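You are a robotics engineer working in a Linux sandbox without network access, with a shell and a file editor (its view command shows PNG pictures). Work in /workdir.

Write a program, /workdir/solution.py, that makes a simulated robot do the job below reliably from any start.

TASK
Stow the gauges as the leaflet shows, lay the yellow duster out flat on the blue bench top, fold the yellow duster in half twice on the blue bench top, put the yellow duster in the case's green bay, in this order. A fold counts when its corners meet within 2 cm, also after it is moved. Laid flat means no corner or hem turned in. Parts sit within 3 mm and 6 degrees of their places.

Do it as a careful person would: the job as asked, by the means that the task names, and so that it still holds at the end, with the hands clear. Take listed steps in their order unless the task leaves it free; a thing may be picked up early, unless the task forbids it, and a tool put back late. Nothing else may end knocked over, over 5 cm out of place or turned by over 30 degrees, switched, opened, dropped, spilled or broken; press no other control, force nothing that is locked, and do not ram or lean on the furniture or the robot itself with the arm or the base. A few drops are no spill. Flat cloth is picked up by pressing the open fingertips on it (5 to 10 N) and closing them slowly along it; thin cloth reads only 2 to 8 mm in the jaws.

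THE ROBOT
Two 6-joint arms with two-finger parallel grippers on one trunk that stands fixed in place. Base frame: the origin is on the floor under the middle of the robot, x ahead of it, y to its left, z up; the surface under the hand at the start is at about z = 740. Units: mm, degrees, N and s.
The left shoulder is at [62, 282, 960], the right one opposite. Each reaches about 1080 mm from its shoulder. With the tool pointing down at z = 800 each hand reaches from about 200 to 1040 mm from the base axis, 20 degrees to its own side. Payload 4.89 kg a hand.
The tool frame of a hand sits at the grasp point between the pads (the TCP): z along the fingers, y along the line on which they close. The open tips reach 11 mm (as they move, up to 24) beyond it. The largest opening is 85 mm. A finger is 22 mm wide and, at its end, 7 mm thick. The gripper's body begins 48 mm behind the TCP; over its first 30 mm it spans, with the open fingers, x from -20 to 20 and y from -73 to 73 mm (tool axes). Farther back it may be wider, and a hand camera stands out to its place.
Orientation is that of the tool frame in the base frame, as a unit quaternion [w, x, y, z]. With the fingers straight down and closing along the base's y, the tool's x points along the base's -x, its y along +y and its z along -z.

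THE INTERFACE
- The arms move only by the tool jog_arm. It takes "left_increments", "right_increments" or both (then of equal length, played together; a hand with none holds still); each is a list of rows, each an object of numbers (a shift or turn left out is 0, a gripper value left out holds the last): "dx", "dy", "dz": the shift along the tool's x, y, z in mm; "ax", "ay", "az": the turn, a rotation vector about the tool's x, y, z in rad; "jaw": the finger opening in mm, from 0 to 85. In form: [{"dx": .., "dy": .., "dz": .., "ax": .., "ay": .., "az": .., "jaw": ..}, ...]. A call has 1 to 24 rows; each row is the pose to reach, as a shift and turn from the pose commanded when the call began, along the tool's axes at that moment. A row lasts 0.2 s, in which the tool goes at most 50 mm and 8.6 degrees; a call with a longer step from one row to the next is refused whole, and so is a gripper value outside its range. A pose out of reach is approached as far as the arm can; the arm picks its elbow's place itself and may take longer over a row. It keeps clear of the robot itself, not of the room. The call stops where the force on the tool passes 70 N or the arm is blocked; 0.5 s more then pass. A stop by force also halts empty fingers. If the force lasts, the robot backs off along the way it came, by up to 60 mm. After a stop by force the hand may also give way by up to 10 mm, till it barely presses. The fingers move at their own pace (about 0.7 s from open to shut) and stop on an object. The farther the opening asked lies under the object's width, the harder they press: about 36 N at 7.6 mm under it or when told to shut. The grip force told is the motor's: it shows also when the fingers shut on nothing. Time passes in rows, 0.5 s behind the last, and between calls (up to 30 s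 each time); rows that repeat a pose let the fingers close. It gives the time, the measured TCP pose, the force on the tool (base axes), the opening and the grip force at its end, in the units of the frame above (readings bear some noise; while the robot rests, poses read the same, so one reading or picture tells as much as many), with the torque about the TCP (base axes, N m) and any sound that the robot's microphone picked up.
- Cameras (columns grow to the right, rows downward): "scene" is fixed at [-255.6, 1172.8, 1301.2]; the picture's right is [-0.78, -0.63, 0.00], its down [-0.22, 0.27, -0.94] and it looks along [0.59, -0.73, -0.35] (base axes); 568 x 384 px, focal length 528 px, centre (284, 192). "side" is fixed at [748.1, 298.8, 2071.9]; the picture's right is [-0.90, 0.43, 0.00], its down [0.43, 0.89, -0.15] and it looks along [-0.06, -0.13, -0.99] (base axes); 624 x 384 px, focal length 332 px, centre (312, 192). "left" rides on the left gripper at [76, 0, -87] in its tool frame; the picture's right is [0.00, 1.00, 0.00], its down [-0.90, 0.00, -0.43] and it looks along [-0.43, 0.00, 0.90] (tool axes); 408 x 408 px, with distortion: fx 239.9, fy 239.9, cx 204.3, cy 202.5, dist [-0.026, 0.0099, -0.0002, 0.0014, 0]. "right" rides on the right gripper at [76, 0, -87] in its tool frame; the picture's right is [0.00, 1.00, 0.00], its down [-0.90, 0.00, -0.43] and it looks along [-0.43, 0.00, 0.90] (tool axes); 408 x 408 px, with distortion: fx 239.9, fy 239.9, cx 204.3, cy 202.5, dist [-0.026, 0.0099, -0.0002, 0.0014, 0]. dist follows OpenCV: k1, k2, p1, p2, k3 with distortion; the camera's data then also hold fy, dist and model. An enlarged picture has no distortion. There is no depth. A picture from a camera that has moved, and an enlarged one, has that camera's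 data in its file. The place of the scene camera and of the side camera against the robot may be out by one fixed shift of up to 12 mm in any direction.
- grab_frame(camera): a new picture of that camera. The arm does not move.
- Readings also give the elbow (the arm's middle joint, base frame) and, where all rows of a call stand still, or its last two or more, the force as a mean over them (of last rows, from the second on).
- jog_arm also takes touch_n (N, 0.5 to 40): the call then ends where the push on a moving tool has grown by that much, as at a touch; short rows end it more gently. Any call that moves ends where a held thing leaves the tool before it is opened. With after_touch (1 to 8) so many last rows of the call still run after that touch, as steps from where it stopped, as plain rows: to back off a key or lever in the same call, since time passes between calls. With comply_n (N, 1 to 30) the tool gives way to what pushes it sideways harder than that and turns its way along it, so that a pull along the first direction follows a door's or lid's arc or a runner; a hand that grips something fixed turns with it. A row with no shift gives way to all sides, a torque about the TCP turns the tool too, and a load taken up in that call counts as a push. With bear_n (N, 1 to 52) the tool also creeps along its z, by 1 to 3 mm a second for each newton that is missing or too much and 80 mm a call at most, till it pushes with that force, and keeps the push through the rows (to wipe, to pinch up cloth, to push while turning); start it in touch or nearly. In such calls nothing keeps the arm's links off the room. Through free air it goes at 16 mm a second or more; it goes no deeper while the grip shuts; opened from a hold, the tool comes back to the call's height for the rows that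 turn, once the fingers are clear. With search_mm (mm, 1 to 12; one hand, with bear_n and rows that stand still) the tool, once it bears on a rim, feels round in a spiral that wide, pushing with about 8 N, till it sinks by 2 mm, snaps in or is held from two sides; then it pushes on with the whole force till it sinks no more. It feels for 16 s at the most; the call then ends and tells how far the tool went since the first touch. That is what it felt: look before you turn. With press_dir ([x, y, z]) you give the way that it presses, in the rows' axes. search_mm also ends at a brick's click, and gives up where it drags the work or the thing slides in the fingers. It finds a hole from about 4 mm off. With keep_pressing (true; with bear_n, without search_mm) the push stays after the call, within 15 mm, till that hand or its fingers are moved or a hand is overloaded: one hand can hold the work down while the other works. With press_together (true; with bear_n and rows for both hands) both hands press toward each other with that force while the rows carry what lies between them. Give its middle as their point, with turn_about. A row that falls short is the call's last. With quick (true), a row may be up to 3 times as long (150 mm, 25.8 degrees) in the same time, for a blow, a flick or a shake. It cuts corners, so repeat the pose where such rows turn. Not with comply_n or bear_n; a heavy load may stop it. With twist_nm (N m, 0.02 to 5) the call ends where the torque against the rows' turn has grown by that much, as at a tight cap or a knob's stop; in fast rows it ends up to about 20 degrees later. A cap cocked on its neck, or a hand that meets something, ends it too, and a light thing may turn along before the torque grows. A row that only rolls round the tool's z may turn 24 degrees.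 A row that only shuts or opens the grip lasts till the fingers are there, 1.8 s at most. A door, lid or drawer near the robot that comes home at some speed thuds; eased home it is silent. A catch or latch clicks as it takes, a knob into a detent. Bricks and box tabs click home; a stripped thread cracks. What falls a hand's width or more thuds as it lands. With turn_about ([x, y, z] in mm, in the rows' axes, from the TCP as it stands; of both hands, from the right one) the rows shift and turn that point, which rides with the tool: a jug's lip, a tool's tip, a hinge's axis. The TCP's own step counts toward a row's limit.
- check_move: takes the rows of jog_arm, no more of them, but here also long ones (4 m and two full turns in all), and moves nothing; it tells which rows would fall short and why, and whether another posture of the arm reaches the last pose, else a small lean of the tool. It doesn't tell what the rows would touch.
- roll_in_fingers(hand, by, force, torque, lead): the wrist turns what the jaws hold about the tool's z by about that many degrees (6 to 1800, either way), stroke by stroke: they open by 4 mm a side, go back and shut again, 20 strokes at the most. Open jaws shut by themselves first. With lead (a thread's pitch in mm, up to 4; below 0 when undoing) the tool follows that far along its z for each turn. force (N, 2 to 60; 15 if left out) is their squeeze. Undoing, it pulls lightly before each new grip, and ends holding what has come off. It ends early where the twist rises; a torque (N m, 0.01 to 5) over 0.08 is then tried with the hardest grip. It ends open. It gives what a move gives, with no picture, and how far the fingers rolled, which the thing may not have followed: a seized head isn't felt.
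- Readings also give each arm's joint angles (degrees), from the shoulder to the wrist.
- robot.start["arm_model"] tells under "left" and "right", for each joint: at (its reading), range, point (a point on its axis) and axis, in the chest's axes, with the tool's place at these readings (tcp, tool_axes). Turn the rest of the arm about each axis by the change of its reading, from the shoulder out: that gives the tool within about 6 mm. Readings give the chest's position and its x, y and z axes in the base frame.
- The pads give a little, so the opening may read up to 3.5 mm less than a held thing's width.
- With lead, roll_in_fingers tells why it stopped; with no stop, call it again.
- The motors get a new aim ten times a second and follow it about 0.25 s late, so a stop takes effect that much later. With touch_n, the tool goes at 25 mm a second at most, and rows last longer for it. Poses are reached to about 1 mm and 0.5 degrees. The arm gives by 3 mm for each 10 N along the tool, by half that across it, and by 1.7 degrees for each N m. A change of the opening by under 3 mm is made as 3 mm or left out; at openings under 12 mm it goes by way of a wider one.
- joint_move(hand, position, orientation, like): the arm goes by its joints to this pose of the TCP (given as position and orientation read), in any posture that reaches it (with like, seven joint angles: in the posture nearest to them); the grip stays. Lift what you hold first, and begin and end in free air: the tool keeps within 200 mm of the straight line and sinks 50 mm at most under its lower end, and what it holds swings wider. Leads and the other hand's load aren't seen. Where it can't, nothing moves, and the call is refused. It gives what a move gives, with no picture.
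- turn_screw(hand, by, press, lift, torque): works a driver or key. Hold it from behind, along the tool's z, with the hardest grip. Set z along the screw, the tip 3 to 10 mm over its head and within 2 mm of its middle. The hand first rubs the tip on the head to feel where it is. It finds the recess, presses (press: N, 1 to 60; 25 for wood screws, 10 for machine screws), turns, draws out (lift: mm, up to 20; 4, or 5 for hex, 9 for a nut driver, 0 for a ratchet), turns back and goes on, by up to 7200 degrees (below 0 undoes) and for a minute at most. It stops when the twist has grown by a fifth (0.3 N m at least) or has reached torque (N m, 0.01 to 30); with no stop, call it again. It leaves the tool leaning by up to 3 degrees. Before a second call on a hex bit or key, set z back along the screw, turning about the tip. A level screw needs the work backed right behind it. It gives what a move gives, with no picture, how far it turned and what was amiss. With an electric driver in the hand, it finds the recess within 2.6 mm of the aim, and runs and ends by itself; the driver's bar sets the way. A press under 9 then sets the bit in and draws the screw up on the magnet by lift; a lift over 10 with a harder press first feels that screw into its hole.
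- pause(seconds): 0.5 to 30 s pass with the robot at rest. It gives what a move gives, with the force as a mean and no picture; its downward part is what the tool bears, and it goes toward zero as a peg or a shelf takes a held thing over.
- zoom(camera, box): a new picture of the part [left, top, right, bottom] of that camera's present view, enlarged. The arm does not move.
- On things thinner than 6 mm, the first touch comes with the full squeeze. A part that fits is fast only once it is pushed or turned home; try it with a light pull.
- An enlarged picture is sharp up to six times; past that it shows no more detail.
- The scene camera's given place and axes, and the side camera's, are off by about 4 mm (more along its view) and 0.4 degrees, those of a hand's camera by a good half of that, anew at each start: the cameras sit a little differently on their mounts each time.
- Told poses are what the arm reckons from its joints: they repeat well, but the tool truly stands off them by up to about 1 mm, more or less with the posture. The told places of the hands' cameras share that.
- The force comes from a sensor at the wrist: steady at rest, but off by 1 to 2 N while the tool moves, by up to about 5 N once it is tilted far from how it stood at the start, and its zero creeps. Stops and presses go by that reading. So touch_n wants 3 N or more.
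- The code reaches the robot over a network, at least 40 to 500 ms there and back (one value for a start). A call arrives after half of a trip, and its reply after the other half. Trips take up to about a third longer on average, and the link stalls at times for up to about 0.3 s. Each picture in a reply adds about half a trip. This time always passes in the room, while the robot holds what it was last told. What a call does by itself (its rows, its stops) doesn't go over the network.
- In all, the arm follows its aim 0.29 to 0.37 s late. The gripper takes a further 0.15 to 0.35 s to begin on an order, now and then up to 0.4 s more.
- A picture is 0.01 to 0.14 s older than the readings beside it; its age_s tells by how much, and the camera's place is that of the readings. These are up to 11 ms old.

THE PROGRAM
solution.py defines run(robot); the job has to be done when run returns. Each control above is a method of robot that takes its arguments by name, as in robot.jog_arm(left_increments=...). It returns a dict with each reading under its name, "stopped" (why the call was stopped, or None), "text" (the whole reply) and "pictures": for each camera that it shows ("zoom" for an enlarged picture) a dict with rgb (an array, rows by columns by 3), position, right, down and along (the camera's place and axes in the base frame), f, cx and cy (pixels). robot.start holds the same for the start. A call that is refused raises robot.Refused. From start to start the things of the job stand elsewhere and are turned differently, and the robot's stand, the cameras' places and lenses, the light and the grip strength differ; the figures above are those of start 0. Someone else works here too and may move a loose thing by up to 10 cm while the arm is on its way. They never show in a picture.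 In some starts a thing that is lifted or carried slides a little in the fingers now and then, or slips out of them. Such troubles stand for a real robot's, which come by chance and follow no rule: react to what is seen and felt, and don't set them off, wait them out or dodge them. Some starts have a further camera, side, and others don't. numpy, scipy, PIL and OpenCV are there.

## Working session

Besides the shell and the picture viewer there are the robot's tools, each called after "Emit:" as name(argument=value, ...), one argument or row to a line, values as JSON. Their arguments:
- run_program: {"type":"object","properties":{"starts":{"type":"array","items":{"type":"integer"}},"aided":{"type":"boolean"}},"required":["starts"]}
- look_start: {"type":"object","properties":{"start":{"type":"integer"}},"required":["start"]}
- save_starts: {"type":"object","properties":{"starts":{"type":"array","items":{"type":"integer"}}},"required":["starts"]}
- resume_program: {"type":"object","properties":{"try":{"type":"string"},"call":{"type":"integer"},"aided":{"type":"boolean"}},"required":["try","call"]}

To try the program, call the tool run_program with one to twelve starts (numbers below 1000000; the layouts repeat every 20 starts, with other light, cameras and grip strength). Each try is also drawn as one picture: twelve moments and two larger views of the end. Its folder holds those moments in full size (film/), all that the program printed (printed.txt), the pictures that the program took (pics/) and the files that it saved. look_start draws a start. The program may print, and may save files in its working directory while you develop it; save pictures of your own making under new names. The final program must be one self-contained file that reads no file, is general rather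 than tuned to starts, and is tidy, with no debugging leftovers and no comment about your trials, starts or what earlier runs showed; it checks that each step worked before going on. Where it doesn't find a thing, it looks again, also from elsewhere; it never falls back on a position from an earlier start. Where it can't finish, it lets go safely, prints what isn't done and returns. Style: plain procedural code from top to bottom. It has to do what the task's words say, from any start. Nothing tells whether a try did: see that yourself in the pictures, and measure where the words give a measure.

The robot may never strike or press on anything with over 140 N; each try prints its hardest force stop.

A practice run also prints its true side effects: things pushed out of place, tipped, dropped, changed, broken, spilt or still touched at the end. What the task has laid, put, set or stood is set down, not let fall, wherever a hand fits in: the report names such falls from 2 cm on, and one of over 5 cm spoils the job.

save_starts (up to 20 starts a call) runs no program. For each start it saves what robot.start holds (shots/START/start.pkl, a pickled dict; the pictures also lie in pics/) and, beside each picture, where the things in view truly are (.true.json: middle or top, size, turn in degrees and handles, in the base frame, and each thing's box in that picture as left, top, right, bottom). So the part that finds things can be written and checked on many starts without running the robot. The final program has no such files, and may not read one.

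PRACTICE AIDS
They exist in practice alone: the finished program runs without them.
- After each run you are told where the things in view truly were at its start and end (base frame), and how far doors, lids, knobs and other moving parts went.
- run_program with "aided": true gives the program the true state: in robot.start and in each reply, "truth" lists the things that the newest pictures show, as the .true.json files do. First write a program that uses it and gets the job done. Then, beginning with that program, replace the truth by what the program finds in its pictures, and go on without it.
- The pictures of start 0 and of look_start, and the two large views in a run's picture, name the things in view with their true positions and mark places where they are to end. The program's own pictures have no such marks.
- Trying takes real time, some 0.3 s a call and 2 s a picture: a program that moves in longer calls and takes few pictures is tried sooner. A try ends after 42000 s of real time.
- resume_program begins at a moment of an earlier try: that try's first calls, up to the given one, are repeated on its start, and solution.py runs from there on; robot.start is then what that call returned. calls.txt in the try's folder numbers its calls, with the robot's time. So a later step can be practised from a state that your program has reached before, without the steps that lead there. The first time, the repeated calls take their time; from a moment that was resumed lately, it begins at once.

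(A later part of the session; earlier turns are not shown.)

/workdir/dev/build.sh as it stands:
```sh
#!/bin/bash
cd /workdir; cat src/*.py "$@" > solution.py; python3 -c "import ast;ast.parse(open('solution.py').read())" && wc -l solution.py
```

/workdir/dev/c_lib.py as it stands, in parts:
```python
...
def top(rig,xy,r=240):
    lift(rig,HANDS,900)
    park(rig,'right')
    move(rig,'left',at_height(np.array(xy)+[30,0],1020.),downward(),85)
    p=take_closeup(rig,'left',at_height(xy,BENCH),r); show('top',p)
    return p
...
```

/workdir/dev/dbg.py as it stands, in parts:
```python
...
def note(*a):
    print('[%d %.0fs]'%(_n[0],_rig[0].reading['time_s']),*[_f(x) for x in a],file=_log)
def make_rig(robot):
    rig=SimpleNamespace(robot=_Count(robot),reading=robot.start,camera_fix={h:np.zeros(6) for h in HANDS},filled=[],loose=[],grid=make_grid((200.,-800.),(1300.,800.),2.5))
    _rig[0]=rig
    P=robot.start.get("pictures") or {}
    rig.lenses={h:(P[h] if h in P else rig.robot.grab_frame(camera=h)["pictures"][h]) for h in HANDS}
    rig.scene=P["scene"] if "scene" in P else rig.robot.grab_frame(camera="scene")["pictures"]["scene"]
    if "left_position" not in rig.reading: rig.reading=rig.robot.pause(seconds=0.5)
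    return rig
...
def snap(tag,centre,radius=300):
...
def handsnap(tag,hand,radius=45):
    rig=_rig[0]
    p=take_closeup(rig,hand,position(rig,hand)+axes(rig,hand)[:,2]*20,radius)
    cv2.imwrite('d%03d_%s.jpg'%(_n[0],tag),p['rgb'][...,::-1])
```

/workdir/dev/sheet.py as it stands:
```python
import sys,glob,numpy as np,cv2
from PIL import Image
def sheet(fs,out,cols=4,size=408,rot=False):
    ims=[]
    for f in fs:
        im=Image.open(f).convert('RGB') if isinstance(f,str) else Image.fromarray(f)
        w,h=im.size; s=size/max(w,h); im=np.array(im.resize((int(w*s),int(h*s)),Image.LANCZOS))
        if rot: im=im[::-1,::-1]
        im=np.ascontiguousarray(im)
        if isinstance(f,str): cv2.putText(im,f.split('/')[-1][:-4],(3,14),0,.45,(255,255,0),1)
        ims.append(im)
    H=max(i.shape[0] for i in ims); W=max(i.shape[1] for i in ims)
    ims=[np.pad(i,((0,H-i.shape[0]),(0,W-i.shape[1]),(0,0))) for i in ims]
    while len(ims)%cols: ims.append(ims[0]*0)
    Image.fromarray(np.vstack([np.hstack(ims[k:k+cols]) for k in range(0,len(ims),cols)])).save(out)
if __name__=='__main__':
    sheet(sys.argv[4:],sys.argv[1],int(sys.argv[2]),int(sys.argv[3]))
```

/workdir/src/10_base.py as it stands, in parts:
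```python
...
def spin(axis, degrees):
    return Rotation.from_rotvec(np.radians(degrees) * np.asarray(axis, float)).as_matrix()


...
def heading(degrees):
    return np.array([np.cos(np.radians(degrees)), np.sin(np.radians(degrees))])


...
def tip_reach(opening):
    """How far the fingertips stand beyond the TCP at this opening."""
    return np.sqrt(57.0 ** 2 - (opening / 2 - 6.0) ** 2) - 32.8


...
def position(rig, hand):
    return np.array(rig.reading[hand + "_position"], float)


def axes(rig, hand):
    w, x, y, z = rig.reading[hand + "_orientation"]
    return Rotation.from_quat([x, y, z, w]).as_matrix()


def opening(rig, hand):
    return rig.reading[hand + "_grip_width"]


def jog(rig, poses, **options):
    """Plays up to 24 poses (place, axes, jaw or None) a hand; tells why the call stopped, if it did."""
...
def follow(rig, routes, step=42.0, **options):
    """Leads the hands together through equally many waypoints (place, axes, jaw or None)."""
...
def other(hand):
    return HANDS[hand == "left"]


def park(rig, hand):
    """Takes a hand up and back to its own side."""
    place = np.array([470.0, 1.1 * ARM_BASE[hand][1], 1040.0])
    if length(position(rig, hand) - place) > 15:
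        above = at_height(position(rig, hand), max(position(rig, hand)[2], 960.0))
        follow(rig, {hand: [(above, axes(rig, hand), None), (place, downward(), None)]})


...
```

View /workdir/v/a.png

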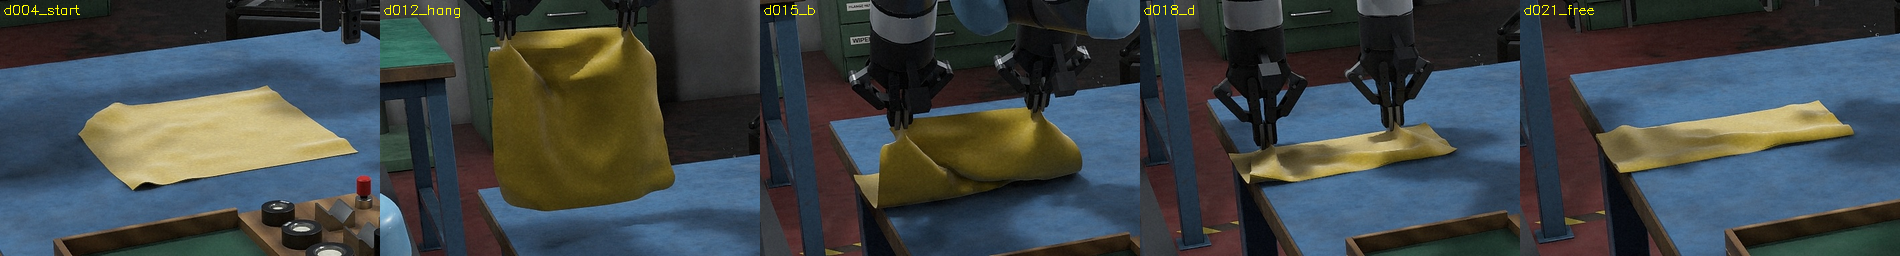

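```bash
cd /workdir && ls && ls runs | tail -30 && cat dev/c_lib.py && cat dev/dbg.py && cat dev/last.sh
```

```text
dev
pics
runs
shots
solution.py
src
start0
v
005_start22
005_start27
005_start29
005_start36
006_start36
006_start4
007_start4
008_start40
008_start41
008_start42
008_start43
008_start47
008_start49
008_start51
008_start56
009_start42
010_start42
011_start42
012_start42
013_start42
014_start42
015_start42
016_start42
017_start42
018_start42
019_start42
020_start42
021_start42
022_start42
023_start42
def pinch(rig,hand,xy,yaw,span=40.,force=7.,pics=True,up=25):
    turn=downward(yaw)
    travel(rig,hand,at_height(xy,BENCH+tip_reach(span)+50),turn,span)
    move(rig,hand,at_height(xy,BENCH+tip_reach(span)+10),turn,step=15)
    move(rig,hand,at_height(xy,BENCH+tip_reach(span)-6),turn,step=2.5,touch_n=4.)
    note('touch',hand,position(rig,hand),position(rig,hand)[2]-tip_reach(span)-BENCH,rig.reading[hand+'_ft_force'])
    if pics: handsnap('down',hand)
    p=position(rig,hand)
    jog(rig,{hand:[(p,turn,w) for w in [span,span]+list(np.arange(span-4,-0.1,-4))+[0,0]]},bear_n=force)
    note('shut',hand,position(rig,hand),opening(rig,hand),rig.reading[hand+'_ft_force'],rig.reading['stopped'])
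    if up: move(rig,hand,position(rig,hand)+up*UP,turn,step=10)
    note('up',hand,opening(rig,hand),rig.reading[hand+'_ft_force'])
    if pics: handsnap('up',hand)
def both(rig,pts,step=25,**o):
    return follow(rig,{'left':[(np.array(p[0],float),p[2] if len(p)>2 else axes(rig,'left'),None) for p in pts],'right':[(np.array(p[1],float),p[3] if len(p)>2 else axes(rig,'right'),None) for p in pts]},step,**o)
def state(rig,tag):
    note(tag,opening(rig,'left'),opening(rig,'right'),rig.reading['left_ft_force'],rig.reading['right_ft_force'],length(position(rig,'left')-position(rig,'right')),rig.reading['stopped'])
def top(rig,xy,r=240):
    lift(rig,HANDS,900)
    park(rig,'right')
    move(rig,'left',at_height(np.array(xy)+[30,0],1020.),downward(),85)
    p=take_closeup(rig,'left',at_height(xy,BENCH),r); show('top',p)
    return p
def cross_pinch(rig,hand,c,e,inward,span=40.,**o):
    e=unit(e); n=np.array([-e[1],e[0]]); n*=np.sign(n@inward)
    pinch(rig,hand,c+15*e+(span/2+9)*n,bearing(e),span,**o)
def hem_pinch(rig,hand,c,e,inward,span=32.,deep=9.,**o):
    e=unit(e); n=np.array([-e[1],e[0]]); n*=np.sign(n@inward)
    pinch(rig,hand,c+(span/2+8)*e+deep*n,wrap(bearing(e)-90,180),span,**o)
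def spread_release(rig,span,force=3.,hands=HANDS):
    P={h:position(rig,h) for h in hands}; A={h:axes(rig,h) for h in hands}
    out=unit((P['left']-P['right'])*[1,1,0])
    ws=[0,0,0]+list(np.arange(4,span+0.1,4))+[span]
    jog(rig,{h:[(P[h]+out*w/2*(1 if h=='left' else -1),A[h],w) for w in ws] for h in hands},bear_n=force)
    state(rig,'released'); note(position(rig,'left'),position(rig,'right'))
def pinch2(rig,A,B,inward,span=32.,deep=9.,force=7.,pitch=0.,pics=True,edge=9.):
    """A: left corner, B: right corner"""
    e=unit(A-B); n=np.array([-e[1],e[0]]); n*=np.sign(n@inward)
    turn=downward(bearing(e)-90,pitch)
    out={'left':e,'right':-e}
    tips={'left':A-(span/2+edge)*e+deep*n,'right':B+(span/2+edge)*e+deep*n}
    def P(h,z,s=0): return at_height(tips[h]-s*out[h],BENCH+z+11*abs(np.sin(np.radians(pitch))))-turn[:,2]*tip_reach(span)
    follow(rig,{h:[(P(h,80),turn,span),(P(h,12),turn,span)] for h in HANDS},30)
    follow(rig,{h:[(P(h,3.5),turn,span)] for h in HANDS},5)
    jog(rig,{h:[(P(h,3),turn,span)]*2 for h in HANDS},bear_n=force,press_dir=list(map(float,turn.T@-UP)))
    state(rig,'pressed'); note(position(rig,'left'),position(rig,'right'))
    if pics:
        for h in HANDS: handsnap('down',h)
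    Q={h:position(rig,h) for h in HANDS}
    jog(rig,{h:[(Q[h]-np.r_[out[h],0]*(span-w)/2,turn,w) for w in [span]+list(np.arange(span-4,-0.1,-4))+[0,0]] for h in HANDS},bear_n=force,press_dir=list(map(float,turn.T@-UP)))
    state(rig,'shut'); note(position(rig,'left'),position(rig,'right'))
    follow(rig,{h:[(position(rig,h)+20*UP,turn,None)] for h in HANDS},10)
    state(rig,'up')
    if pics:
        for h in HANDS: handsnap('up',h)
def unpinch(rig,hand,span,force=4.,shift=np.zeros(3)):
    p,R=position(rig,hand),axes(rig,hand)
    ws=[0,0,0]+list(np.arange(4,span+0.1,4))+[span]
    jog(rig,{hand:[(p+shift*w/span,R,w) for w in ws]},bear_n=force)
    note('unpinched',position(rig,hand),rig.reading[hand+'_ft_force'])
    lift(rig,[hand],830)
def look(rig,hand,c,tag='corner',r=70):
    move(rig,hand,at_height(np.array(c[:2])+[10,0],850),downward(),85)
    p=take_closeup(rig,hand,at_height(c,741),r); show(tag,p)
def pinch1(rig,hand,xy,out,span=52.,force=7.,keep=1.,pics=True,layers=2):
    """close along 'out'; keep=1: inner finger stays"""
    out=unit(out); turn=downward(wrap(bearing(out)-90,180))
    def P(z): return at_height(xy,BENCH+z+tip_reach(span))
    follow(rig,{hand:[(P(80),turn,span),(P(16),turn,span)]},30)
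    move(rig,hand,P(2+2*layers),turn,step=5)
    jog(rig,{hand:[(P(2+2*layers),turn,span)]*2},bear_n=force)
    note('pressed',position(rig,hand),rig.reading[hand+'_ft_force'])
    Q=position(rig,hand)
    jog(rig,{hand:[(Q-keep*np.r_[out,0]*(span-w)/2,turn,w) for w in [span]+list(np.arange(span-4,-0.1,-4))+[0,0]]},bear_n=force)
    note('shut',position(rig,hand),opening(rig,hand),rig.reading[hand+'_ft_force'])
    move(rig,hand,position(rig,hand)+20*UP,turn,step=10)
    note('up',opening(rig,hand))
    if pics: handsnap('up',hand,70)
def sweep_pose(pin,out,w,roll,z):
    o=np.r_[unit(out),0.]; base=downward(wrap(bearing(out)-90,180))
    turn=spin(np.cross(UP,o),roll)@base
    side=np.sign(base[:,1]@o)*turn[:,1]
    return at_height(pin,z)+side*w/2-turn[:,2]*tip_reach(w),turn
def sweep(rig,hand,edge,out,span=60.,thick=2.9,force=10.,pics=True,gap=4.,maxroll=5.,probe=False):
    out=unit(out); pin=np.array(edge)-(span-gap)*out
    def roll(w): return min(np.degrees(np.arctan(thick/(w+7))),maxroll)
    def P(z,w=span,r=None): return sweep_pose(pin,out,w,roll(w) if r is None else r,BENCH+z)+(w,)
    follow(rig,{hand:[P(80),P(18)]},30)
    follow(rig,{hand:[P(thick+3)]},5)
    t0=np.array(rig.reading[hand+'_wrist_torque']); f0=np.array(rig.reading[hand+'_ft_force'])
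    for r in ((0,1.5,3,4.5,None) if probe else (None,)):
        jog(rig,{hand:[P(thick+1,span,r)]*6},bear_n=force)
        note('pressed',r,position(rig,hand)-P(0,span,r)[0],rig.reading[hand+'_ft_force']-f0,rig.reading[hand+'_wrist_torque']-t0)
    if pics: handsnap('down',hand,70)
    z=position(rig,hand)[2]-P(0)[0][2]-1.
    half=span-28
    jog(rig,{hand:[P(z,w) for w in np.arange(span,half-0.1,-4)]},bear_n=force)
    note('half',position(rig,hand)-P(0,half)[0],rig.reading[hand+'_ft_force']-f0,rig.reading[hand+'_wrist_torque']-t0)
    if pics: handsnap('half',hand,70)
    jog(rig,{hand:[P(z,w) for w in list(np.arange(half,-0.1,-4))+[0,0]]},bear_n=force)
    note('shut',opening(rig,hand),rig.reading[hand+'_ft_force'])
    move(rig,hand,position(rig,hand)+25*UP,downward(wrap(bearing(out)-90,180)),step=10)
    note('up',opening(rig,hand))
    if pics: handsnap('up',hand,70)
def pair(rig,pts,yaw,step=25,**o):
    """pts: (mid xy, z, half, yaw, pitch)"""
    R={h:[] for h in HANDS}
    for mid,z,half,yw,pitch in pts:
        side=heading(yw+90)
        for h,s in zip(HANDS,(1,-1)): R[h].append((at_height(np.array(mid)+s*half*side,z),downward(yw,pitch),None))
    r=follow(rig,R,step,**o)
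    note('pair',*[position(rig,h)-R[h][-1][0] for h in HANDS],r)
    return r
np.set_printoptions(precision=2,suppress=True,linewidth=200)
_rig=[None]
def _f(a):
    if isinstance(a,(float,np.floating)): return round(float(a),2)
    if isinstance(a,tuple): return ' '.join(str(_f(b)) for b in a)
    if isinstance(a,str) and a.startswith('stopped in'): return a[:75]
    return a
_n=[0]
class _Count:
    def __init__(s,r): s.r=r
    def __getattr__(s,k):
        v=getattr(s.r,k)
        if k in('start','Refused'): return v
        def f(**kw):
            _n[0]+=1
            return v(**kw)
        return f
_log=open("log.txt","w",buffering=1)
def note(*a):
    print('[%d %.0fs]'%(_n[0],_rig[0].reading['time_s']),*[_f(x) for x in a],file=_log)
def make_rig(robot):
    rig=SimpleNamespace(robot=_Count(robot),reading=robot.start,camera_fix={h:np.zeros(6) for h in HANDS},filled=[],loose=[],grid=make_grid((200.,-800.),(1300.,800.),2.5))
    _rig[0]=rig
    P=robot.start.get("pictures") or {}
    rig.lenses={h:(P[h] if h in P else rig.robot.grab_frame(camera=h)["pictures"][h]) for h in HANDS}
    rig.scene=P["scene"] if "scene" in P else rig.robot.grab_frame(camera="scene")["pictures"]["scene"]
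    if "left_position" not in rig.reading: rig.reading=rig.robot.pause(seconds=0.5)
    return rig
def show(tag,p,*outs):
    im=cv2.resize(p['rgb'],None,fx=1.5,fy=1.5,interpolation=cv2.INTER_CUBIC)
    for o,c in zip(outs,((0,255,0),(255,255,0),(255,0,255))):
        for u,v in project(p,np.asarray(o)[:,:3]): cv2.circle(im,(int((u+.5)*1.5),int((v+.5)*1.5)),1,c,-1)
    cv2.imwrite('d%03d_%s.jpg'%(_n[0],tag),im[...,::-1])

def duster_truth(reply):
    for t in reply.get('truth') or []:
        if 'duster' in t['name']: return t
def snap(tag,centre,radius=300):
    rig=_rig[0]; p=rig.scene; c=np.asarray(centre,float)
    u,v=project(p,c); h=p['f']*radius/((c-p['position'])@p['along'])
    H,W=p['rgb'].shape[:2]; hw=int(min(h*1.3,W/2)); hh=int(min(h*.88,H/2))
    u=int(np.clip(u,hw,W-hw)); v=int(np.clip(v,hh,H-hh))
    r=rig.robot.zoom(camera='scene',box=[u-hw,v-hh,u+hw,v+hh])
    cv2.imwrite('d%03d_%s.jpg'%(_n[0],tag),r['pictures']['zoom']['rgb'][...,::-1])
    t=duster_truth(r)
    if t: note('TRUTH',tag,{k:v for k,v in t.items() if k not in('name','box','corners')})
    return t
def handsnap(tag,hand,radius=45):
    rig=_rig[0]
    p=take_closeup(rig,hand,position(rig,hand)+axes(rig,hand)[:,2]*20,radius)
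    cv2.imwrite('d%03d_%s.jpg'%(_n[0],tag),p['rgb'][...,::-1])
#!/bin/bash
cd /workdir; d=$(ls -d runs/* | tail -1); echo $d; cut -c1-${W:-230} $d/log.txt; python3 dev/sheet.py v/a.png ${1:-5} ${2:-340} $d/d*.jpg; date
```

```bash
cd /workdir && cat src/10_base.py && cat dev/c1.py
```

```text
"""Stows the gauges in their case, spreads and folds the duster, and lays it in the case's bay."""
from types import SimpleNamespace

import cv2
import numpy as np
from scipy import ndimage
from scipy.optimize import least_squares
from scipy.spatial.transform import Rotation

BENCH = 740.0
HANDS = ("left", "right")
ARM_BASE = {"left": np.array([60.0, 420.0]), "right": np.array([60.0, -420.0])}
CAMERA_AT = np.array([76.0, 0.0, -87.0])
CAMERA_AXES = np.array([[0.0, 1.0, 0.0], [-0.9035, 0.0, -0.4286], [-0.4286, 0.0, 0.9035]])
UP = np.array([0.0, 0.0, 1.0])


class Stuck(Exception):
    """A step of the job cannot be finished."""


# ---------------------------------------------------------------- geometry

def spin(axis, degrees):
    return Rotation.from_rotvec(np.radians(degrees) * np.asarray(axis, float)).as_matrix()


def downward(yaw=0.0, pitch=0.0, roll=0.0):
    """Tool axes with the fingers down; positive pitch swings the tips toward the camera's side."""
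    return spin(UP, yaw) @ spin([0, 1, 0], pitch) @ spin([1, 0, 0], roll) @ np.diag([-1.0, 1.0, -1.0])


def heading(degrees):
    return np.array([np.cos(np.radians(degrees)), np.sin(np.radians(degrees))])


def bearing(vector):
    return float(np.degrees(np.arctan2(vector[1], vector[0])))


def wrap(degrees, period=360.0):
    return (degrees + period / 2) % period - period / 2


def at_height(xy, z):
    return np.array([xy[0], xy[1], z], float)


def length(vector):
    return float(np.linalg.norm(vector))


def unit(vector):
    return np.asarray(vector, float) / max(length(vector), 1e-9)


def tip_reach(opening):
    """How far the fingertips stand beyond the TCP at this opening."""
    return np.sqrt(57.0 ** 2 - (opening / 2 - 6.0) ** 2) - 32.8


# ---------------------------------------------------------------- moving

def position(rig, hand):
    return np.array(rig.reading[hand + "_position"], float)


def axes(rig, hand):
    w, x, y, z = rig.reading[hand + "_orientation"]
    return Rotation.from_quat([x, y, z, w]).as_matrix()


def opening(rig, hand):
    return rig.reading[hand + "_grip_width"]


def jog(rig, poses, **options):
    """Plays up to 24 poses (place, axes, jaw or None) a hand; tells why the call stopped, if it did."""
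    arguments = {}
    for hand, series in poses.items():
        origin, frame = position(rig, hand), axes(rig, hand)
        rows = []
        for place, turn, jaw in series:
            values = np.r_[frame.T @ (place - origin), Rotation.from_matrix(frame.T @ turn).as_rotvec()]
            row = dict(zip(("dx", "dy", "dz", "ax", "ay", "az"), map(float, values)))
            if jaw is not None:
                row["jaw"] = float(np.clip(jaw, 0, 85))
            rows.append(row)
        arguments[hand + "_increments"] = rows
    rig.reading = rig.robot.jog_arm(**arguments, **options)
    return rig.reading["stopped"]


def follow(rig, routes, step=42.0, **options):
    """Leads the hands together through equally many waypoints (place, axes, jaw or None)."""
    poses = {hand: [] for hand in routes}
    last = {hand: (position(rig, hand), axes(rig, hand)) for hand in routes}
    for waypoints in zip(*routes.values()):
        legs = {hand: (place - last[hand][0], Rotation.from_matrix(last[hand][1].T @ turn).as_rotvec())
                for hand, (place, turn, _) in zip(routes, waypoints)}
        count = max(int(np.ceil(max(length(shift) / step, np.degrees(length(twist)) / 7.5, 1)))
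                    for shift, twist in legs.values())
        for hand, (place, turn, jaw) in zip(routes, waypoints):
            shift, twist = legs[hand]
            for share in np.arange(1, count + 1) / count:
                poses[hand].append((last[hand][0] + share * shift,
                                    last[hand][1] @ Rotation.from_rotvec(share * twist).as_matrix(), jaw))
            last[hand] = (place, turn)
    total = len(next(iter(poses.values())))
    for first in range(0, total, 24):
        stopped = jog(rig, {hand: series[first:first + 24] for hand, series in poses.items()}, **options)
        if stopped:
            return stopped
    return None


def move(rig, hand, place, turn=None, jaw=None, step=42.0, **options):
    turn = axes(rig, hand) if turn is None else turn
    return follow(rig, {hand: [(np.asarray(place, float), turn, jaw)]}, step, **options)


def set_jaws(rig, hands, jaw):
    return jog(rig, {hand: [(position(rig, hand), axes(rig, hand), jaw)] for hand in hands})


def settle(rig, hand, place, turn):
    """Brings the hand to the pose as closely as it will go."""
    for _ in range(3):
        twist = np.degrees(Rotation.from_matrix(axes(rig, hand).T @ turn).magnitude())
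        if length(position(rig, hand) - place) < 0.4 and twist < 0.3:
            break
        jog(rig, {hand: [(place, turn, None)] * 2})


def lift(rig, hands, z):
    """Takes those of the hands that are lower straight up to z."""
    routes = {hand: [(at_height(position(rig, hand), z), axes(rig, hand), None)]
              for hand in hands if position(rig, hand)[2] < z - 8}
    if routes:
        follow(rig, routes)


def other(hand):
    return HANDS[hand == "left"]


def park(rig, hand):
    """Takes a hand up and back to its own side."""
    place = np.array([470.0, 1.1 * ARM_BASE[hand][1], 1040.0])
    if length(position(rig, hand) - place) > 15:
        above = at_height(position(rig, hand), max(position(rig, hand)[2], 960.0))
        follow(rig, {hand: [(above, axes(rig, hand), None), (place, downward(), None)]})


def stretch(hand, place, turn):
    """How far the arm has to reach for the pose, as a share of its length."""
    wrist = place - 242.0 * turn[:, 2]
    radial = np.sqrt(max(length(wrist[:2] - ARM_BASE[hand]) ** 2 - 133.0 ** 2, 0.0))
    return float(np.hypot(radial - 100.0, wrist[2] - 960.0) / 817.0)


# ---------------------------------------------------------------- pictures

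def corrected(picture, fix):
    """The picture with its camera shifted and turned by fix, given in the camera's own axes."""
    frame = np.array([picture["right"], picture["down"], picture["along"]], float).T
    right, down, along = (frame @ Rotation.from_rotvec(np.radians(fix[3:])).as_matrix()).T
    return dict(picture, position=np.asarray(picture["position"]) + frame @ fix[:3],
                right=right, down=down, along=along)


def project(picture, points):
    rays = np.asarray(points, float) - picture["position"]
    depth = np.maximum(rays @ picture["along"], 1.0)
    x, y = rays @ picture["right"] / depth, rays @ picture["down"] / depth
    if picture.get("dist") is not None:
        k1, k2, p1, p2, k3 = picture["dist"]
        r2 = np.minimum(x * x + y * y, 3.0)
        scale = 1 + k1 * r2 + k2 * r2 ** 2 + k3 * r2 ** 3
        x, y = (x * scale + 2 * p1 * x * y + p2 * (r2 + 2 * x * x),
                y * scale + p1 * (r2 + 2 * y * y) + 2 * p2 * x * y)
    return np.stack([picture["cx"] + picture["f"] * x, picture["cy"] + picture.get("fy", picture["f"]) * y], -1) - 0.5


def take_frame(rig, hand):
    return corrected(rig.robot.grab_frame(camera=hand)["pictures"][hand], rig.camera_fix[hand])


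def take_closeup(rig, hand, point, radius):
    """An enlarged picture of what lies within radius of the point."""
    lens = rig.lenses[hand]
    size = lens["rgb"].shape[0]
    x, y, depth = CAMERA_AXES @ (axes(rig, hand).T @ (point - position(rig, hand)) - CAMERA_AT)
    half = int(np.clip(lens["f"] * radius / depth, size / 12, size / 2))
    u = int(np.clip(lens["cx"] + lens["f"] * x / depth, half, size - half))
    v = int(np.clip(lens["cy"] + lens["f"] * y / depth, half, size - half))
    reply = rig.robot.zoom(camera=hand, box=[u - half, v - half, u + half, v + half])
    return corrected(reply["pictures"]["zoom"], rig.camera_fix[hand])


def run(robot):
    rig=make_rig(robot)
    SP=52.
    t=snap('start',(600,150,760),180)
    C=np.array(t['own_corners'])[:,:2]
    mid=np.array(t['centre'])[:2]
    pinch2(rig,C[0],C[1],mid-C[1],span=SP,deep=10.,edge=12.,pics=False)
    X=425; Y=300
    pair(rig,[((700,142),900,82,0,-30),((620,200),1050,85,0,-30),((560,230),1050,88,45,-30),((X,Y),1050,90,90,-30)],0,30)
    state(rig,'hang')
    snap('hang',(X,Y,900),220)
    def go(path,pitch,step=25): pair(rig,[((X,Y+y),z,90,90,pitch) for y,z in path],0,step)
    go(((0,1020),(-70,975),(-130,920)),-30)
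    go(((-185,865),),-30); t=snap('b',(X,Y-100,820),200)
    go(((-150,850),(-120,825)),-20)
    C=np.array(t['own_corners'])
    y=(C[2,1]+C[3,1])/2-10-Y
    go(((y-20,795),(y,772)),0); t=snap('d',(X,Y-100,790),200)
    spread_release(rig,SP,4.)
    lift(rig,HANDS,900)
    snap('free',(X,Y-100,760),180)
    park(rig,'right')
    for a in (35,45,55):
      for y in (130,190,250):
        z=np.array([np.cos(np.radians(a)),0,-np.sin(np.radians(a))]); x=np.array([0,1.,0]); R=np.stack([x,np.cross(z,x),z],1)
        P=np.array([300,y,730.])-24*z
        F=axes(rig,'left'); v=np.r_[F.T@(P-position(rig,'left')),Rotation.from_matrix(F.T@R).as_rotvec()]
        r=rig.robot.check_move(left_increments=[dict(zip(("dx","dy","dz","ax","ay","az"),map(float,v)))])
        note(a,y,r['text'][:200].replace('\n',' '))
```

```bash
cd /workdir && dev/last.sh 3 500 && tail -5 runs/023_start42/calls.txt | cut -c1-200
```

```text
runs/023_start42
[4 524s] TRUTH start {'centre': [609.0, 140.0, 741.0], 'top_z': 753.0, 'own_corners': [[750.0, 285.0, 744.0], [750.0, -1.0, 741.0], [472.0, -3.0, 741.0], [534.0, 227.0, 741.0]], 'lies_open': 0.99}
[7 532s] pressed 52.8 52.0 [-1.4, -0.2, 7.4] [0.8, 0.6, 7.2] 210.0 None
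[7 532s] [741.  247.2 762. ] [740.3  37.2 761.8]
[8 536s] shut 2.9 2.9 [0.9, 0.9, 6.0] [1.4, -2.0, 7.2] 159.6 None
[8 536s] [741.1 221.6 765.8] [740.7  62.  765.4]
[9 538s] up 2.9 2.9 [-0.2, -0.2, 0.1] [1.1, 0.0, 0.0] 158.7 None
[11 545s] pair [-0.2 -0.1 -0.3] [-0.7  0.3 -0.2] None
[11 545s] hang 2.9 2.9 [-0.2, 0.3, 0.5] [2.7, -1.9, 0.0] 179.5 None
[12 545s] TRUTH hang {'centre': [427.0, 280.0, 914.0], 'top_z': 1048.0, 'own_corners': [[325.0, 327.0, 1021.0], [520.0, 331.0, 1018.0], [564.0, 285.0, 782.0], [308.0, 297.0, 789.0]], 'lies_open': 0.22}
[13 549s] pair [-0.6 -0.4  0.3] [-0.1  0.4  0.5] None
[14 551s] pair [ 0.3 -0.5  0.4] [-0.2 -0.6 -0.9] None
[15 551s] TRUTH b {'centre': [429.0, 147.0, 772.0], 'top_z': 863.0, 'own_corners': [[325.0, 142.0, 837.0], [520.0, 145.0, 833.0], [568.0, 258.0, 746.0], [289.0, 244.0, 747.0]], 'lies_open': 0.59}
[16 553s] pair [-0.5  0.1 -0.4] [-0.3  0.2 -0.2] None
[17 555s] pair [ 0.4 -0.1  0.4] [0.6 0.2 0.7] None
[18 555s] TRUTH d {'centre': [428.0, 188.0, 744.0], 'top_z': 765.0, 'own_corners': [[319.0, 248.0, 742.0], [534.0, 249.0, 743.0], [569.0, 259.0, 747.0], [285.0, 249.0, 745.0]], 'lies_open': 0.51}
[19 560s] released 52.0 52.0 [0.9, -0.5, 2.7] [0.2, -0.5, 2.0] 231.3 None
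[19 560s] [309.6 241.2 763.3] [540.9 241.2 763.2]
[21 562s] TRUTH free {'centre': [431.0, 188.0, 742.0], 'top_z': 755.0, 'own_corners': [[289.0, 250.0, 745.0], [571.0, 250.0, 744.0], [575.0, 261.0, 744.0], [288.0, 250.0, 743.0]], 'lies_open': 0.51}
[23 567s] 35 130 left hand would fall short: row 1 (row 1: the arm would meet the robot's body; short by 142.0 mm and 133.0 degrees; no clear posture reaches the last pose from here; it does with the tool turned by [0
[24 567s] 35 190 left hand would fall short: row 1 (row 1: the arm would meet the robot's body; short by 124.0 mm and 135.0 degrees; no clear posture reaches the last pose from here; it does with the tool turned by [-
[25 567s] 35 250 left hand would fall short: row 1 (row 1: the arm would meet the robot's body; short by 119.0 mm and 136.0 degrees; no clear posture reaches the last pose from here; it does with the tool turned by [0
[26 567s] 45 130 every row is in reach
[27 567s] 45 190 left hand would fall short: row 1 (row 1: the arm would meet the robot's body; short by 25.0 mm and 27.0 degrees; no clear posture reaches the last pose from here; it does with the tool turned by [8.0
[28 567s] 45 250 left hand would fall short: row 1 (row 1: the arm would meet the robot's body; short by 58.0 mm and 67.0 degrees; no clear posture reaches the last pose from here; it does with the tool turned by [0.0
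[29 567s] 55 130 every row is in reach
[30 567s] 55 190 left hand would fall short: row 1 (row 1: the arm would meet the robot's body; short by 27.0 mm and 31.0 degrees; no clear posture reaches the last pose from here; it does with the tool turned by [9.0
[31 567s] 55 250 left hand would fall short: row 1 (row 1: the arm would meet the robot's body; short by 57.0 mm and 67.0 degrees; no clear posture reaches the last pose from here; it does with the tool turned by [0.0
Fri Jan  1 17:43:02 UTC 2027
286 569.0 s check_move
287 569.5 s check_move
288 569.8 s check_move
289 570.1 s check_move
290 570.5 s check_move
```

View /workdir/v/a.png

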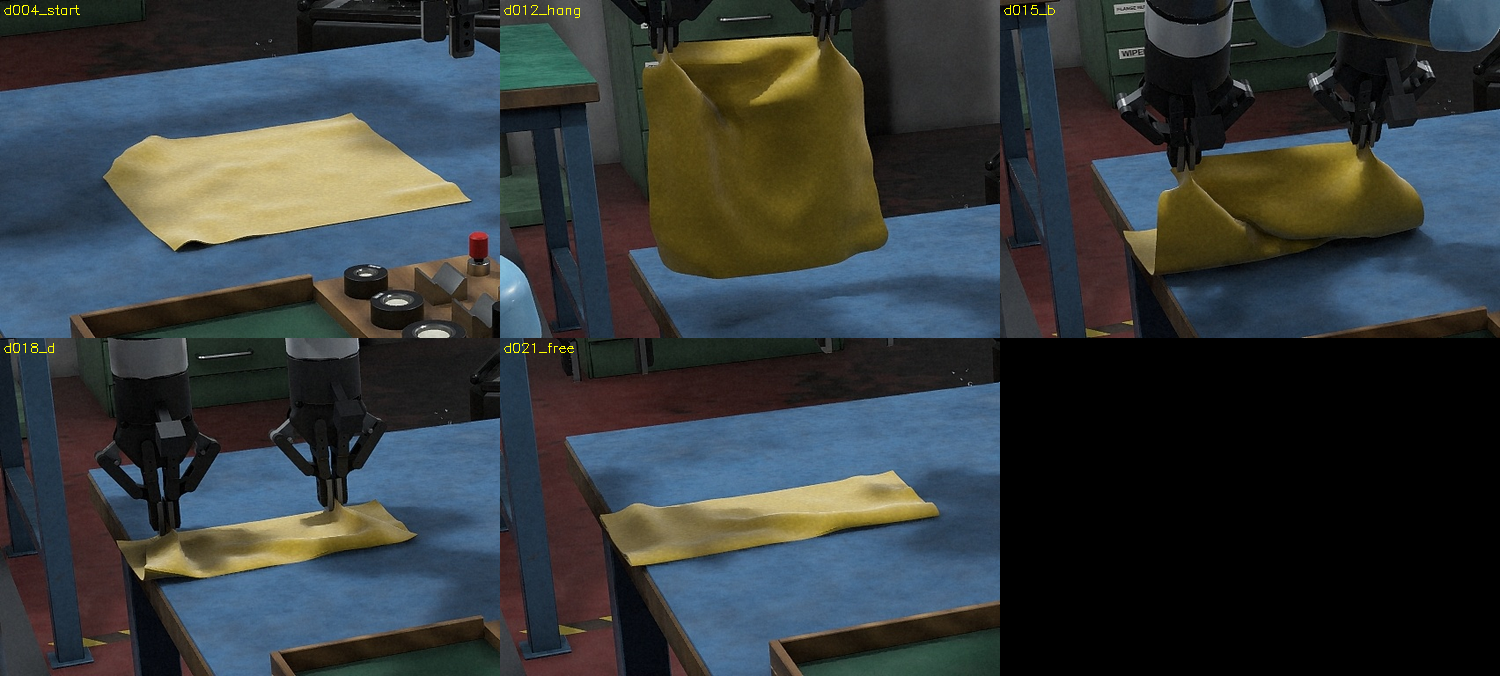

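```bash
cd /workdir && cat >> dev/c_lib.py <<'EOF'
def face_axes(az,a,side=1):
    z=np.r_[np.cos(np.radians(a))*heading(az),-np.sin(np.radians(a))]; x=side*np.r_[heading(az+90),0.]
    return np.stack([x,np.cross(z,x),z],1)
def can(rig,hand,P,R):
    F=axes(rig,hand); v=np.r_[F.T@(P-position(rig,hand)),Rotation.from_matrix(F.T@R).as_rotvec()]
    r=rig.robot.check_move(**{hand+'_increments':[dict(zip(("dx","dy","dz","ax","ay","az"),map(float,v)))]})
    return r['text'][:130].replace('\n',' ')
def tipto(tip,R,w): return (np.array(tip,float)-R[:,2]*tip_reach(w),R,w)
EOF
cat > dev/c1.py <<'EOF'
def run(robot):
    rig=make_rig(robot)
    front=310; y=185
    ok=[]
    for hand,az,a,side in (('right',0,45,-1),('right',0,45,1),('right',0,35,1),('right',0,25,1),('right',25,35,1),('left',0,45,-1),('left',-25,45,1),('left',-25,35,1),('left',-40,25,1),('left',0,62,1)):
        R=face_axes(az,a,side); t=can(rig,hand,np.array([front-30,y,738.])-24*R[:,2],R); note(hand,az,a,side,t)
        if 'every row' in t: ok.append((hand,az,a,side))
    hand,az,a,side=ok[0]
    park(rig,other(hand))
    R=face_axes(az,a,side)
    def T(x,z,ang,w): return tipto((x,y,z),spin([0,1,0],ang-a)@R,w)
    note(follow(rig,{hand:[T(front+50,950,90,44),T(front-30,820,a,44),T(front-40,742,a,44)]}),position(rig,hand)-T(front-40,742,a,44)[0])
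    note(follow(rig,{hand:[T(front-5,742,a,44)]},8),position(rig,hand)-T(front-5,742,a,44)[0])
    snap('open',(front,y,750),70); handsnap('open',hand,50)
    jog(rig,{hand:[T(front-5,742+(44-w)/22,a,w) for w in list(np.arange(40,-0.1,-4))+[0,0]]})
    note('shut',opening(rig,hand),rig.reading[hand+'_ft_force'])
    snap('shut',(front,y,750),70); handsnap('shut',hand,50)
    follow(rig,{hand:[T(front,790,a+10,0),T(front+40,850,80,0)]},15); snap('up',(front+120,y,790),170)
    follow(rig,{hand:[T(front+110,865,100,0),T(front+180,835,118,0)]},15); t=snap('over',(front+150,y,790),170)
    C=np.array(t['own_corners']); xf=(C[1,0]+C[2,0])/2
    follow(rig,{hand:[T(xf-35,790,125,0),T(xf-10,756,125,0)]},10); t=snap('down',(front+180,y,790),170)
    jog(rig,{hand:[T(xf-10+w/4,756+w/4,125,w) for w in (4,8,12,16,16)]})
    follow(rig,{hand:[T(xf+25,770,125,16),T(xf+40,830,125,16),T(xf,950,90,85)]},15)
    snap('free',(front+180,y,760),130)
    park(rig,hand); top(rig,(front+180,y),150)
EOF
dev/build.sh dev/dbg.py dev/c_lib.py dev/c1.py
```

```text
1125 solution.py
```

Emit:
resume_program(
  try="023_start42",
  call=290,
  aided=true,
)

```text
start 42: the program crashed; ended at 576 s after 13 calls; force stops 0; side effects: none; picture: runs/024_start42/film.png
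truly, at the start (base frame, mm): small setting ring middle [357.0, -471.0, 748.0], turned 126.0 degrees; small master plug middle [652.0, -37.0, 762.0], turned -32.0 degrees; middle setting ring middle [677.0, -417.0, 748.0], turned -143.0 degrees; middle master plug middle [782.0, 44.0, 762.0], turned 101.0 degrees; large setting ring middle [460.0, -417.0, 748.0], turned -4.0 degrees; large master plug middle [658.0, 90.0, 762.0], turned -133.0 degrees; small vee block middle [746.0, -66.0, 755.0], turned -91.0 degrees; small vee block middle [555.0, -51.0, 755.0], turned 112.0 degrees; cylinder square middle [484.0, -98.0, 763.0], turned 71.0 degrees; yellow duster middle [455.0, 289.0, 756.0], its own corners [[487.0, 356.0, 741.0], [539.0, 242.0, 749.0], [470.0, 154.0, 741.0], [343.0, 365.0, 741.0]], 42% lying open; blue bench top top [650.0, -60.0, 740.0], turned -90.0 degrees; case's green bay top [443.0, -270.0, 750.0], turned -90.0 degrees; wooden case middle [515.0, -270.0, 757.0], turned -90.0 degrees
truly, at the end (base frame, mm): small setting ring middle [564.0, -202.0, 770.0], turned 125.0 degrees; small master plug middle [659.0, -205.0, 772.0], turned -31.0 degrees; middle setting ring middle [563.0, -262.0, 770.0], turned -145.0 degrees; middle master plug middle [659.0, -266.0, 772.0], turned 102.0 degrees; large setting ring middle [563.0, -328.0, 770.0], turned -5.0 degrees; large master plug middle [659.0, -329.0, 772.0], turned -134.0 degrees; small vee block middle [613.0, -232.0, 765.0], turned 90.0 degrees; small vee block middle [613.0, -300.0, 765.0], turned -91.0 degrees; cylinder square middle [612.0, -345.0, 773.0], turned 69.0 degrees; yellow duster middle [431.0, 188.0, 742.0], its own corners [[289.0, 250.0, 745.0], [571.0, 250.0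, 744.0], [575.0, 261.0, 744.0], [288.0, 250.0, 743.0]], 51% lying open; blue bench top top [650.0, -60.0, 740.0], turned -90.0 degrees; case's green bay top [440.0, -266.0, 750.0], turned -90.0 degrees; wooden case middle [511.0, -266.0, 757.0], turned -90.0 degrees
Traceback (most recent call last):
  File "solution.py", line 1108, in run
    hand,az,a,side=ok[0]
                   ~~^^^
IndexError: list index out of range
```

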